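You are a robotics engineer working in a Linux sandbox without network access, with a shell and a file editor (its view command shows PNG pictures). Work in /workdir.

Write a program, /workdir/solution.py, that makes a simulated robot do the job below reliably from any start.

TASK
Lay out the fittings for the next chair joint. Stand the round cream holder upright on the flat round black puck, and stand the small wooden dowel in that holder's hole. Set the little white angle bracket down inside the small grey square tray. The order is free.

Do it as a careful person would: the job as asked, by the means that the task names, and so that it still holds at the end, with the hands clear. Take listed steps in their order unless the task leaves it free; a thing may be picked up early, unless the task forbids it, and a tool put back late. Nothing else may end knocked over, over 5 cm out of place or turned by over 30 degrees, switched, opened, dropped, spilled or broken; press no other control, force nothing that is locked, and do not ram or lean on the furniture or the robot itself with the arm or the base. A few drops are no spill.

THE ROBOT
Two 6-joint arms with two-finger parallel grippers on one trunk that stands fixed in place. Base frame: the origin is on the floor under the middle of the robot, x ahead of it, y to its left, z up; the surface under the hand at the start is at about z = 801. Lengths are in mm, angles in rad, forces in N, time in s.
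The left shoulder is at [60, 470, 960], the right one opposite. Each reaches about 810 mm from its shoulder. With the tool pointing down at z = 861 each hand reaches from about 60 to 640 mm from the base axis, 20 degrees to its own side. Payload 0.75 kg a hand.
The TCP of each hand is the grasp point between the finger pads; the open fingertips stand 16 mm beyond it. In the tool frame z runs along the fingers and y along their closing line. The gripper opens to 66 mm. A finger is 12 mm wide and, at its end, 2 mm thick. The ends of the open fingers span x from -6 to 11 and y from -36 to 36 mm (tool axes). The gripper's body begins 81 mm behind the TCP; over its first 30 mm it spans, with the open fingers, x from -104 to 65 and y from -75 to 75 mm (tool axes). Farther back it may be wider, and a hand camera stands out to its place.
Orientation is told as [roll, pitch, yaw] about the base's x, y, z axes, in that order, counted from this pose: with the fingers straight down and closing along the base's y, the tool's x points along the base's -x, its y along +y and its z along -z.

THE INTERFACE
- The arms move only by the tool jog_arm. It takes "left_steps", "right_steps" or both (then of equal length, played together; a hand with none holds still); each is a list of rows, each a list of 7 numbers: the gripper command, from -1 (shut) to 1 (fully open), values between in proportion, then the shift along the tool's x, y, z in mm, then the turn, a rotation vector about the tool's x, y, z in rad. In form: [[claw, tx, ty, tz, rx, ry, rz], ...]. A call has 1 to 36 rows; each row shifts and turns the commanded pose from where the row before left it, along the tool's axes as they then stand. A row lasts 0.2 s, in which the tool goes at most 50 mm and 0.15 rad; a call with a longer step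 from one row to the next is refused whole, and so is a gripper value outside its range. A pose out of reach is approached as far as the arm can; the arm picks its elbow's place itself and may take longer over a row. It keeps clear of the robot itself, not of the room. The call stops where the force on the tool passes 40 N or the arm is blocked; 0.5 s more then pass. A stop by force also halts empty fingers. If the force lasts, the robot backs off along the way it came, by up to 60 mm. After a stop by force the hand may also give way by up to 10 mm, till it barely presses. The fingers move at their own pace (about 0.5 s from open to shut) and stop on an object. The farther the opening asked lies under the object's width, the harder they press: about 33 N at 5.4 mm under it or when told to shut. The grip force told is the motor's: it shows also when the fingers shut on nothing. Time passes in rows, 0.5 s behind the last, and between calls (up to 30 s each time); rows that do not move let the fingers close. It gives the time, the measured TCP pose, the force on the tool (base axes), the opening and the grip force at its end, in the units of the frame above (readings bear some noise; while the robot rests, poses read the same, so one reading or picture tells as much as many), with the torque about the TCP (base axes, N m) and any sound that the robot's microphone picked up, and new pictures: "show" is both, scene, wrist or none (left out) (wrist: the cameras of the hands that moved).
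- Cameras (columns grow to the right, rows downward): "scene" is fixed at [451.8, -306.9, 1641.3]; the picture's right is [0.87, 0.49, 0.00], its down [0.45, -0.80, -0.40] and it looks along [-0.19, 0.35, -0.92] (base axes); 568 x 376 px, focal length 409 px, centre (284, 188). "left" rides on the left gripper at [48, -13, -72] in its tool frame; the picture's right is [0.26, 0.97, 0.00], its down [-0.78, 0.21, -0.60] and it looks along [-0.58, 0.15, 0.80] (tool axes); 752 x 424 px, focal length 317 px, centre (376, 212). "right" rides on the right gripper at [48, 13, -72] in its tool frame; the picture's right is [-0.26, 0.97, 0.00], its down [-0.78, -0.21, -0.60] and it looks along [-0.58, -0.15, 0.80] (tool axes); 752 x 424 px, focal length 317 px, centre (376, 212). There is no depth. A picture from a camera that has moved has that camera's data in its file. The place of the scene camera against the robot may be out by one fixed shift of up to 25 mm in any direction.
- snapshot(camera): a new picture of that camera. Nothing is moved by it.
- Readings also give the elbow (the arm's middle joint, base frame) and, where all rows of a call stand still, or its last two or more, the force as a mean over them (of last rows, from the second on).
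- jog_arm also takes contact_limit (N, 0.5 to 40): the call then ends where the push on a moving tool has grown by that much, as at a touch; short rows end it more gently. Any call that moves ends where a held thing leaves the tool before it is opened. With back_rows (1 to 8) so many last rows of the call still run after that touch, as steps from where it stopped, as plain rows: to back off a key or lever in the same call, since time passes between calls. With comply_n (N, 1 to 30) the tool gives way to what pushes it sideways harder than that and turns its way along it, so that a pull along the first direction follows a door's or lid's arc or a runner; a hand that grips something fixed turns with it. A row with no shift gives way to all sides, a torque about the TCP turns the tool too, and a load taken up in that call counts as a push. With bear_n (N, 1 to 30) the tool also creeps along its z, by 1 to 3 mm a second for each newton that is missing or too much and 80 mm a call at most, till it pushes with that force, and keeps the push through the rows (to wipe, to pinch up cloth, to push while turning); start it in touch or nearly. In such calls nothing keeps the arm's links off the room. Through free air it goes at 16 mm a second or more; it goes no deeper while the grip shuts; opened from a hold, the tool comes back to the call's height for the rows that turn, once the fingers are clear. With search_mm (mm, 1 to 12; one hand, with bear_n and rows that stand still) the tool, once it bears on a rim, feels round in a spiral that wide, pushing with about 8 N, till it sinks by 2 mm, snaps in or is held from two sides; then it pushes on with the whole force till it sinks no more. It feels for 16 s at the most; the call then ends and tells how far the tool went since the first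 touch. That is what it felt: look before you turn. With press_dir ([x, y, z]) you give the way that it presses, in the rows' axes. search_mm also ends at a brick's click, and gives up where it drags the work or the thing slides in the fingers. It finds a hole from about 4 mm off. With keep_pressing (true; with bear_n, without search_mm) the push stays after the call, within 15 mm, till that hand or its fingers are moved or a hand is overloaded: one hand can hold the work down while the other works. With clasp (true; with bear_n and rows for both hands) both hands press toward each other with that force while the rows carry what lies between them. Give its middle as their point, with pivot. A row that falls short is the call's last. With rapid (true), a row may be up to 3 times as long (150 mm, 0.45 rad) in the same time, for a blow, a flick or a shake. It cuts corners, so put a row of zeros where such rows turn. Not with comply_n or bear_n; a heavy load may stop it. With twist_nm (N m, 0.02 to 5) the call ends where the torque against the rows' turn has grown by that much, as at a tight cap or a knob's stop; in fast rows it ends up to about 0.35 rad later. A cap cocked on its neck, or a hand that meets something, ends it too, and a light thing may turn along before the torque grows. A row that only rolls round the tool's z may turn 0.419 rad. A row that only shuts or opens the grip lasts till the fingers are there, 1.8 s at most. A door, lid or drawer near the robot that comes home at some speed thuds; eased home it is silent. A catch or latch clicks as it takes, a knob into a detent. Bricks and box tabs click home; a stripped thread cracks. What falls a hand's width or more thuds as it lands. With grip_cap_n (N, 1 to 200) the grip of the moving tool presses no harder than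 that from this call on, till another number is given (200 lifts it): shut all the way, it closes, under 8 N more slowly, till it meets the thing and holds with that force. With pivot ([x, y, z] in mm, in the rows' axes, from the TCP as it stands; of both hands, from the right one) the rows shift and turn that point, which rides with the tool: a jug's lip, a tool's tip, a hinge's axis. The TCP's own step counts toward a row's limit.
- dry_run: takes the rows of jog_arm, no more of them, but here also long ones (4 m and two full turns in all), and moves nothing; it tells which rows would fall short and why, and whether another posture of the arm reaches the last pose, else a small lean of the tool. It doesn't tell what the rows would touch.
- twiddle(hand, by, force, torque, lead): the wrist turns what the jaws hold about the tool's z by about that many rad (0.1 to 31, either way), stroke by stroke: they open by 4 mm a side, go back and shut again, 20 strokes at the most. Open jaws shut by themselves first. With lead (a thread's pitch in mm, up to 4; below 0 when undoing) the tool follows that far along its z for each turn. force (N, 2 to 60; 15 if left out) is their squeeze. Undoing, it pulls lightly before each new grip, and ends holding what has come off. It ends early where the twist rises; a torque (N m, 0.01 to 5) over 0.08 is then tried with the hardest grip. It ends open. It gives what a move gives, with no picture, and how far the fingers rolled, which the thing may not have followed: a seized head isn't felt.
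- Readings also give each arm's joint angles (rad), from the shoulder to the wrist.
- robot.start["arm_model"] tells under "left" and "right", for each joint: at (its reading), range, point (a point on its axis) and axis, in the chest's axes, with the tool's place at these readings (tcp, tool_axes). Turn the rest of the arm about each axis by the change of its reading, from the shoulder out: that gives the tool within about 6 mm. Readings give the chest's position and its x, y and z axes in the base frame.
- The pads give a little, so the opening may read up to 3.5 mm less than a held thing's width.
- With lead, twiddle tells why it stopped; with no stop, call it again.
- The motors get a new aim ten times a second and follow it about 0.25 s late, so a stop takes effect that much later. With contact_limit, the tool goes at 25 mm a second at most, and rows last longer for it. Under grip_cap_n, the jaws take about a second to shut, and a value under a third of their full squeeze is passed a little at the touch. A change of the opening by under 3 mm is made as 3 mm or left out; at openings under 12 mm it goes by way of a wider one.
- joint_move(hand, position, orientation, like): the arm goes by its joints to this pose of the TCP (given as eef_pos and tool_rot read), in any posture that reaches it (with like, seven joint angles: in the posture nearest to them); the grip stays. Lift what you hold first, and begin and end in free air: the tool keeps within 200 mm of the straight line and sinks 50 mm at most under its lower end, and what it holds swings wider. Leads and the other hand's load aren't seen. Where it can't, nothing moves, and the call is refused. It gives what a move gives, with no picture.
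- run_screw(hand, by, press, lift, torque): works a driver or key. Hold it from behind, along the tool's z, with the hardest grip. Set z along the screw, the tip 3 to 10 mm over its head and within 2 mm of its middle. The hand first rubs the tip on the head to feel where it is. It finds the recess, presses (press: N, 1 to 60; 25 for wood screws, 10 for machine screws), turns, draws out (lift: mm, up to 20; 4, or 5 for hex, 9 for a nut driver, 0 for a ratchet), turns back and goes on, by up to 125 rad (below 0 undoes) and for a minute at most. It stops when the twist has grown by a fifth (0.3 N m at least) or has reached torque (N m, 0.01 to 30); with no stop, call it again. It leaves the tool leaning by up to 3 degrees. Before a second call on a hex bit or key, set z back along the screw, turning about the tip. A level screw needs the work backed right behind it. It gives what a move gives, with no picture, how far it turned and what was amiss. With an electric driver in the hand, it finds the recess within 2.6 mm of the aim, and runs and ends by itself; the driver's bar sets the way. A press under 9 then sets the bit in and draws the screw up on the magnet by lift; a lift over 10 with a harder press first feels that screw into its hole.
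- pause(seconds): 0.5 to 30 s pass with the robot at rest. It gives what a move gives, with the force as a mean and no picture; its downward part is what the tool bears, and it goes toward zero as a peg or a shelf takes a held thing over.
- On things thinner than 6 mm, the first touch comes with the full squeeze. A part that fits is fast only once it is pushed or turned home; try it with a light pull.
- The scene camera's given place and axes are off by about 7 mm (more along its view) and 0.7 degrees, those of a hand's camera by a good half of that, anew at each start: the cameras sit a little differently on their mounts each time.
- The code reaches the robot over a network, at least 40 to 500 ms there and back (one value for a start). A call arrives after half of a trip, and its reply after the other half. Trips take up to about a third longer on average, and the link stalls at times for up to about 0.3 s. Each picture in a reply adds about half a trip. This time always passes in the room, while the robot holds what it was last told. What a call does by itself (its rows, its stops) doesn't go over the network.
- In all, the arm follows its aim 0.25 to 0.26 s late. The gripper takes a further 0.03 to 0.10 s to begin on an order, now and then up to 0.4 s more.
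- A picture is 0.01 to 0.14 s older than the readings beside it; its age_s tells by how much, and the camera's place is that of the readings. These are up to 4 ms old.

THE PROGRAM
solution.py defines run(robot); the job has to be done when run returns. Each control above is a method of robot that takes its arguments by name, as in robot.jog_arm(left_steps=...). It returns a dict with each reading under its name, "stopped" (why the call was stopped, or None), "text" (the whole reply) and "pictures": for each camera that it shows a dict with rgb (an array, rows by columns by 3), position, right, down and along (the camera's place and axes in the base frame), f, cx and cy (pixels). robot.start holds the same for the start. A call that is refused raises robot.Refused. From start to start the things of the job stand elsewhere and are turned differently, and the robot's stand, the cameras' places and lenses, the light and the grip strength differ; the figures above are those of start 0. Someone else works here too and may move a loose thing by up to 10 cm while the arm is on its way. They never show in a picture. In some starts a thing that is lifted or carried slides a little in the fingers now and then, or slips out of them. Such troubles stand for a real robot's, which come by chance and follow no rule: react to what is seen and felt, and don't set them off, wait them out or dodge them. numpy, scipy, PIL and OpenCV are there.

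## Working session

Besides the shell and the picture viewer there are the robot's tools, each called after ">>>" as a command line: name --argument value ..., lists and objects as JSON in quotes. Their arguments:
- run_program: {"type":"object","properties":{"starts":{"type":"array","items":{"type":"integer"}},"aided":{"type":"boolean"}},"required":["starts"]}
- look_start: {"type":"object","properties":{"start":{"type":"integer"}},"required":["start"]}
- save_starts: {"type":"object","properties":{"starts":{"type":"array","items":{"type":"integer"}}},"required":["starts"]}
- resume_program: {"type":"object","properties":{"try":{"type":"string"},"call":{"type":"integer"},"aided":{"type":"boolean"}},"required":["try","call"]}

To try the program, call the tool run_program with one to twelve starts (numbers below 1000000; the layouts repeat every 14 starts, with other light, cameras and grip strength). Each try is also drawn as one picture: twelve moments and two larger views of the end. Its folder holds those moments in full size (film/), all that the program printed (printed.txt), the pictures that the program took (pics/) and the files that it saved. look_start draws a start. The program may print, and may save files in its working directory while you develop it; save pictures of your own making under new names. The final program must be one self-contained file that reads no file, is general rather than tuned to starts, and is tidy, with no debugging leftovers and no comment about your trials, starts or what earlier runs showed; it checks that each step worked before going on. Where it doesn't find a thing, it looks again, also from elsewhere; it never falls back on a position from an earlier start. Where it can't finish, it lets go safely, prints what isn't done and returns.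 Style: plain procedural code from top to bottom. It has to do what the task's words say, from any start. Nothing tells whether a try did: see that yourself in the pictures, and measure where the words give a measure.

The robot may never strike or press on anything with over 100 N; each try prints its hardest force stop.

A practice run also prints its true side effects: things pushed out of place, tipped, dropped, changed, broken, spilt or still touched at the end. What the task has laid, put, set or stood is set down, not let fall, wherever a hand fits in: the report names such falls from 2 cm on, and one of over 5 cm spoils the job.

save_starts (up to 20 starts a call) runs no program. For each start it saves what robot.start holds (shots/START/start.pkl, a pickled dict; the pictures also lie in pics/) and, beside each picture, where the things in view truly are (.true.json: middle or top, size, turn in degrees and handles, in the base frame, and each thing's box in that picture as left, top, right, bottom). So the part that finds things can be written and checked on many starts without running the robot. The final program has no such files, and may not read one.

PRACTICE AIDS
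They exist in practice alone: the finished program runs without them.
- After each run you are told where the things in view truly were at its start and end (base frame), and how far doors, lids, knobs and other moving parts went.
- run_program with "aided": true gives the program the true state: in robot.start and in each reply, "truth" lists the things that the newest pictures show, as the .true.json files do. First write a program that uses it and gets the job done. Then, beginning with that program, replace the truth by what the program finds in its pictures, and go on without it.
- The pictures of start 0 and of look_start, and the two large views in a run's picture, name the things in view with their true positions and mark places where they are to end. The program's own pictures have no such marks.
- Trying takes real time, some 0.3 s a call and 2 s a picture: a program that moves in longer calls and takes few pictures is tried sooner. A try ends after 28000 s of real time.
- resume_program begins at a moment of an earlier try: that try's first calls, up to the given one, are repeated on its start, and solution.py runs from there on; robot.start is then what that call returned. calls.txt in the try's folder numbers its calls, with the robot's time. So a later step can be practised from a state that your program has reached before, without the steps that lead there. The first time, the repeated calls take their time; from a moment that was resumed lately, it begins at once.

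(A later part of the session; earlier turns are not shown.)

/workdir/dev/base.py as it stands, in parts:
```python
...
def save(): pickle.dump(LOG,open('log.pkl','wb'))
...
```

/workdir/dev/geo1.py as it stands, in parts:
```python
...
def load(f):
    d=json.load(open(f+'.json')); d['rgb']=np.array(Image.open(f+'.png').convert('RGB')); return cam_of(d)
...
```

View /workdir/m.png

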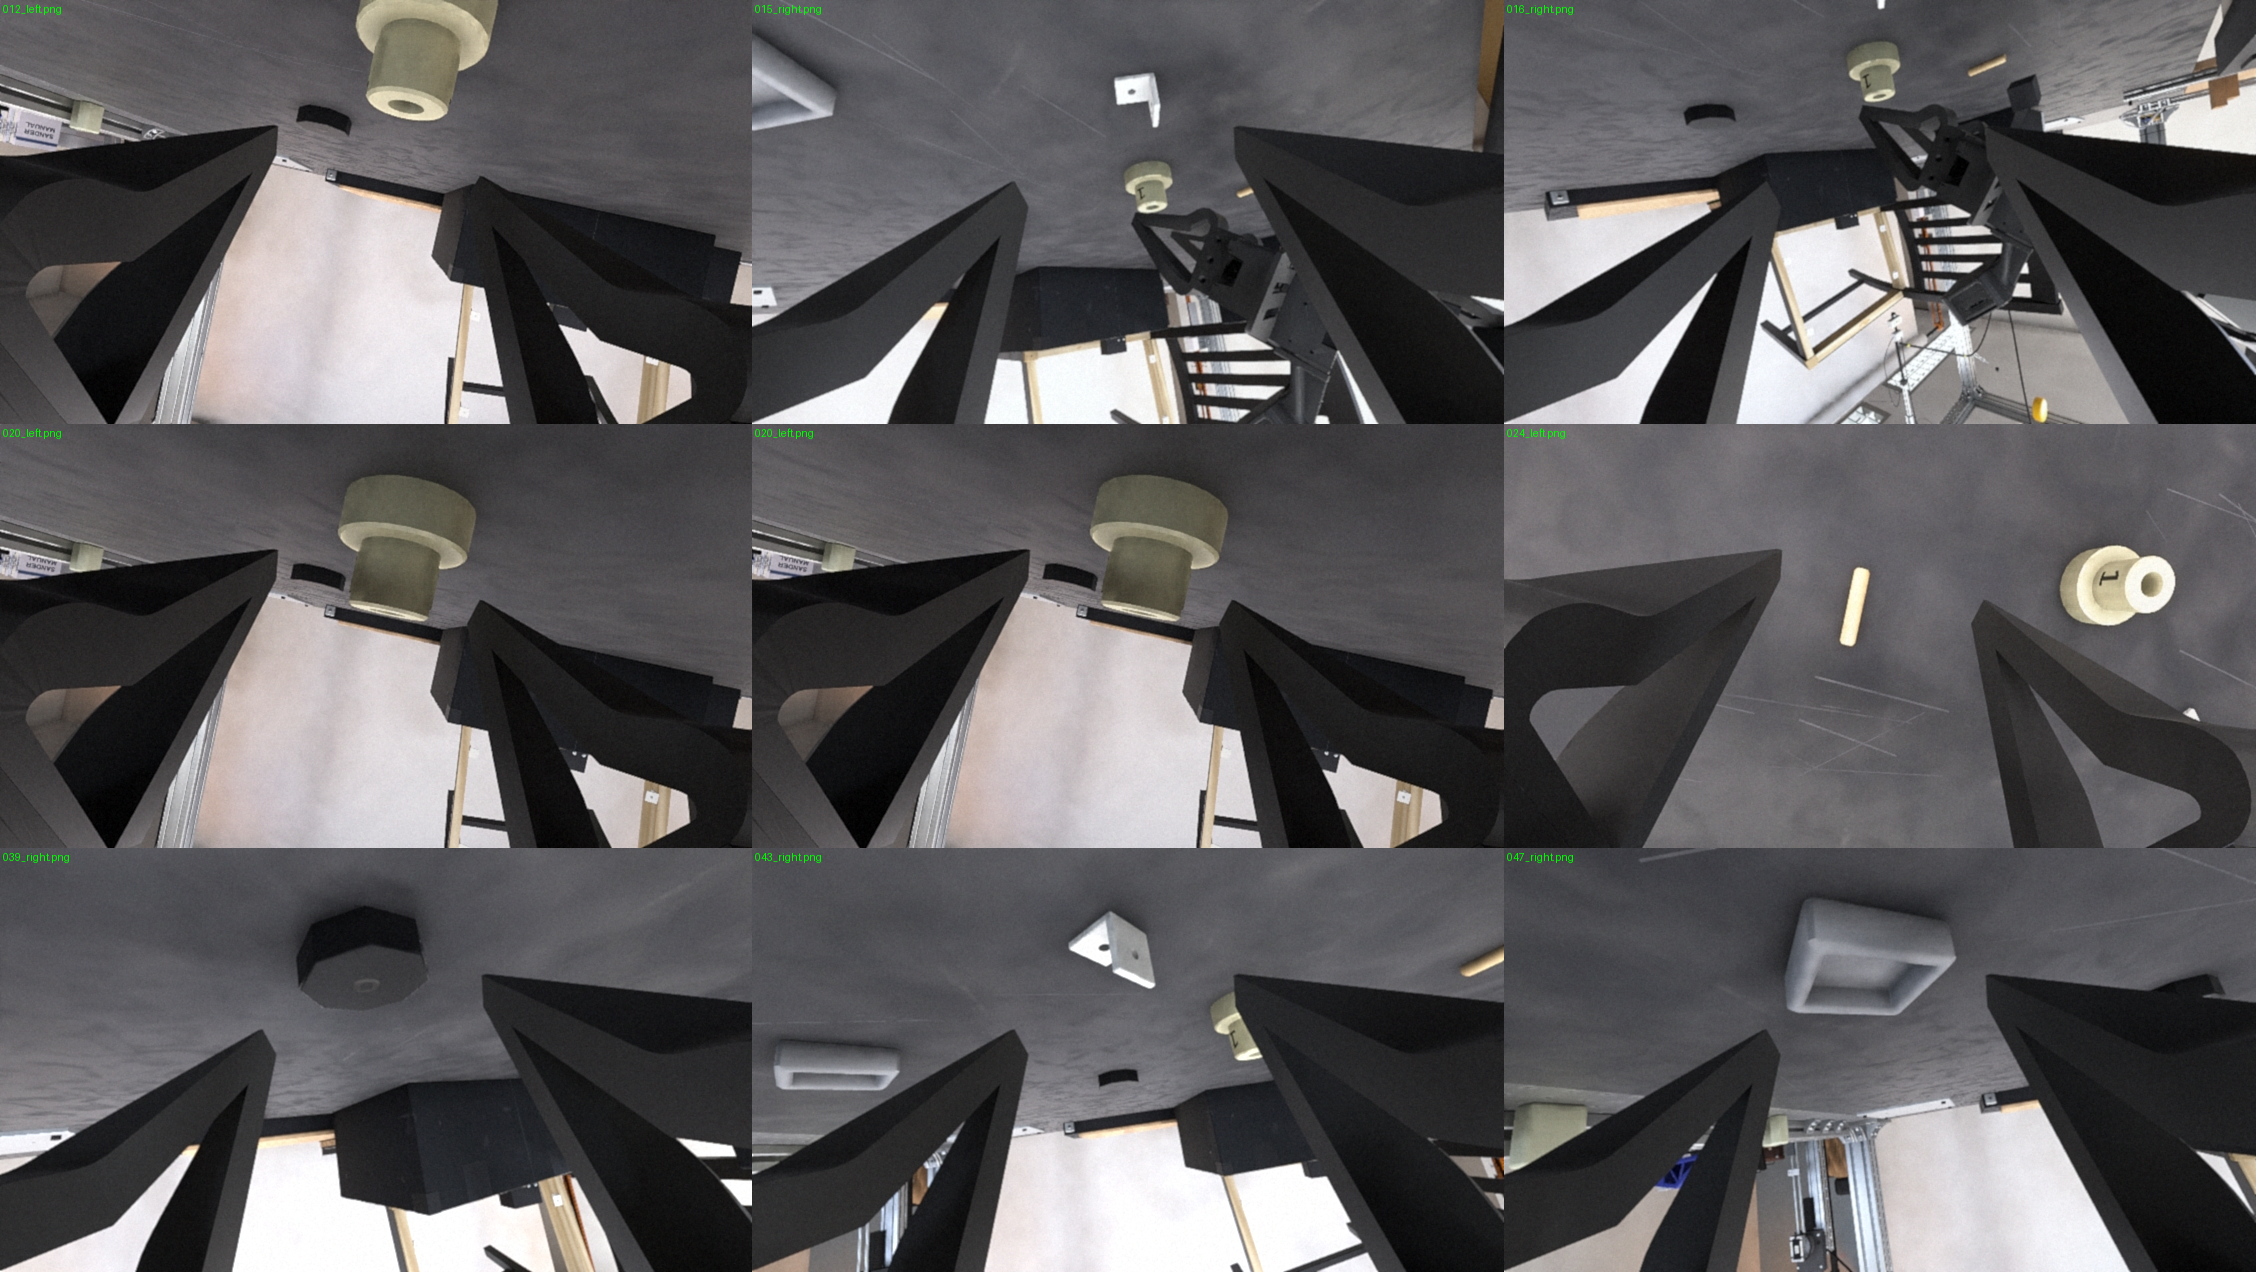

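```bash
cd /workdir/dev; cat > chk1.py <<'E'
import pickle,json,numpy as np
np.set_printoptions(linewidth=200,suppress=True,precision=3)
A=[]
for s in range(60):
    r=pickle.load(open(f'../shots/{s}/start.pkl','rb'))
    if s==0: print([k for k in r]); print(r['arm_model']['left'] if 0 else '')
    T=json.load(open(f'../shots/{s}/pics/000_scene.true.json'))['things']
    z=[t['foot_top_z'][0] for t in T if 'foot_top_z' in t]
    c=r['pictures']['scene']
    ch=[k for k in r if 'chest' in k]
    A.append([*np.ravel(r[ch[0]]),*np.ravel(r[ch[1]])[:3],min(z),max(z),*c['position'],c['f'],r['pictures']['left']['f'],r['pictures']['right']['f'],*r['left_eef_pos'],*r['right_eef_pos']])
A=np.array(A); print(A.min(0)); print(A.max(0))
for s in range(14):
    T=json.load(open(f'../shots/{s}/pics/000_scene.true.json'))['things']
    print(s,[(t['name'][:9],t['centre'][:2],t['yaw']) for t in T if 'centre' in t])
E
python3 chk1.py; cd ../runs/005_start8/pics; python3 - <<'E'
from PIL import Image
import numpy as np
fs=['002_left','003_left','004_left','006_left','007_left','008_left','029_right','032_right','034_right']
ims=[np.clip(np.array(Image.open(f+'.png').convert('RGB'))*2.0,0,255).astype(np.uint8) for f in fs]
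Image.fromarray(np.vstack([np.hstack(ims[i:i+3]) for i in (0,3,6)])).save('/workdir/m.png')
E
```

```text
['stopped', 'text', 'clock', 'left_eef_pos', 'left_tool_rot', 'left_contact_force', 'left_ft_torque', 'left_grip_width', 'left_finger_force', 'left_joint angles', 'left_elbow', 'right_eef_pos', 'right_tool_rot', 'right_contact_force', 'right_ft_torque', 'right_grip_width', 'right_finger_force', 'right_joint angles', 'right_elbow', 'chest position', 'chest axes', 'pictures', 'arm_model']

[  -0.2   -0.2  959.8    1.    -0.     0.   800.   801.  -110.3 -399.8 1455.6  348.5  316.8  316.8  262.2   44.   999.9  263.  -268.4 1000.6]
[   0.2    0.2  960.2    1.     0.     0.   801.   801.   725.2  250.8 2058.6  516.5  316.8  316.8  405.   220.  1101.2  408.8  -67.1 1128.4]
0 [('dowel hol', [322.0, 64.0], -50.0), ('locating ', [520.0, -93.0], -9.0), ('wooden do', [380.0, 150.0], -90.0), ('seat brac', [362.0, -256.0], -108.0), ('bracket t', [441.0, -238.0], -15.0)]
1 [('dowel hol', [400.0, 77.0], -159.0), ('locating ', [584.0, 7.0], 131.0), ('wooden do', [380.0, 150.0], -90.0), ('seat brac', [235.0, -171.0], -83.0), ('bracket t', [396.0, -74.0], 20.0)]
2 [('dowel hol', [399.0, -82.0], 19.0), ('locating ', [528.0, -36.0], -91.0), ('wooden do', [430.0, 100.0], -90.0), ('seat brac', [381.0, -310.0], -87.0), ('bracket t', [481.0, -134.0], -115.0)]
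3 [('dowel hol', [309.0, 88.0], 79.0), ('locating ', [623.0, -37.0], -105.0), ('wooden do', [380.0, 150.0], -90.0), ('seat brac', [224.0, -194.0], -95.0), ('bracket t', [407.0, -49.0], -68.0)]
4 [('dowel hol', [390.0, 73.0], 82.0), ('locating ', [586.0, 1.0], -32.0), ('wooden do', [430.0, 150.0], -90.0), ('seat brac', [504.0, -198.0], -146.0), ('bracket t', [439.0, -18.0], -62.0)]
5 [('dowel hol', [364.0, 55.0], 27.0), ('locating ', [613.0, 81.0], -166.0), ('wooden do', [380.0, 150.0], -90.0), ('seat brac', [339.0, -168.0], -24.0), ('bracket t', [400.0, -55.0], -23.0)]
6 [('dowel hol', [415.0, -61.0], 33.0), ('locating ', [514.0, -29.0], 18.0), ('wooden do', [380.0, 150.0], -90.0), ('seat brac', [340.0, -90.0], -76.0), ('bracket t', [444.0, -199.0], 156.0)]
7 [('dowel hol', [445.0, 120.0], 10.0), ('locating ', [519.0, 22.0], 103.0), ('wooden do', [380.0, 150.0], -90.0), ('seat brac', [357.0, -186.0], -108.0), ('bracket t', [417.0, -141.0], 126.0)]
8 [('dowel hol', [421.0, 15.0], -4.0), ('locating ', [588.0, -57.0], 24.0), ('wooden do', [380.0, 150.0], -90.0), ('seat brac', [347.0, -75.0], -44.0), ('bracket t', [439.0, -231.0], 140.0)]
9 [('dowel hol', [354.0, 109.0], 70.0), ('locating ', [555.0, 0.0], 73.0), ('wooden do', [430.0, 100.0], -90.0), ('seat brac', [361.0, -187.0], -39.0), ('bracket t', [492.0, -124.0], 94.0)]
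10 [('dowel hol', [301.0, 13.0], 85.0), ('locating ', [632.0, 30.0], -34.0), ('wooden do', [380.0, 100.0], -90.0), ('seat brac', [306.0, -198.0], 72.0), ('bracket t', [389.0, -259.0], 84.0)]
11 [('dowel hol', [279.0, 2.0], 77.0), ('locating ', [531.0, -70.0], -124.0), ('wooden do', [380.0, 100.0], -90.0), ('seat brac', [324.0, -216.0], -2.0), ('bracket t', [414.0, -89.0], -86.0)]
12 [('dowel hol', [330.0, 94.0], -9.0), ('locating ', [621.0, -35.0], -7.0), ('wooden do', [430.0, 200.0], -90.0), ('seat brac', [357.0, -174.0], -90.0), ('bracket t', [399.0, -48.0], -5.0)]
13 [('dowel hol', [494.0, -26.0], -106.0), ('locating ', [538.0, 83.0], -82.0), ('wooden do', [430.0, 200.0], -90.0), ('seat brac', [414.0, -86.0], 43.0), ('bracket t', [360.0, -23.0], 154.0)]
```

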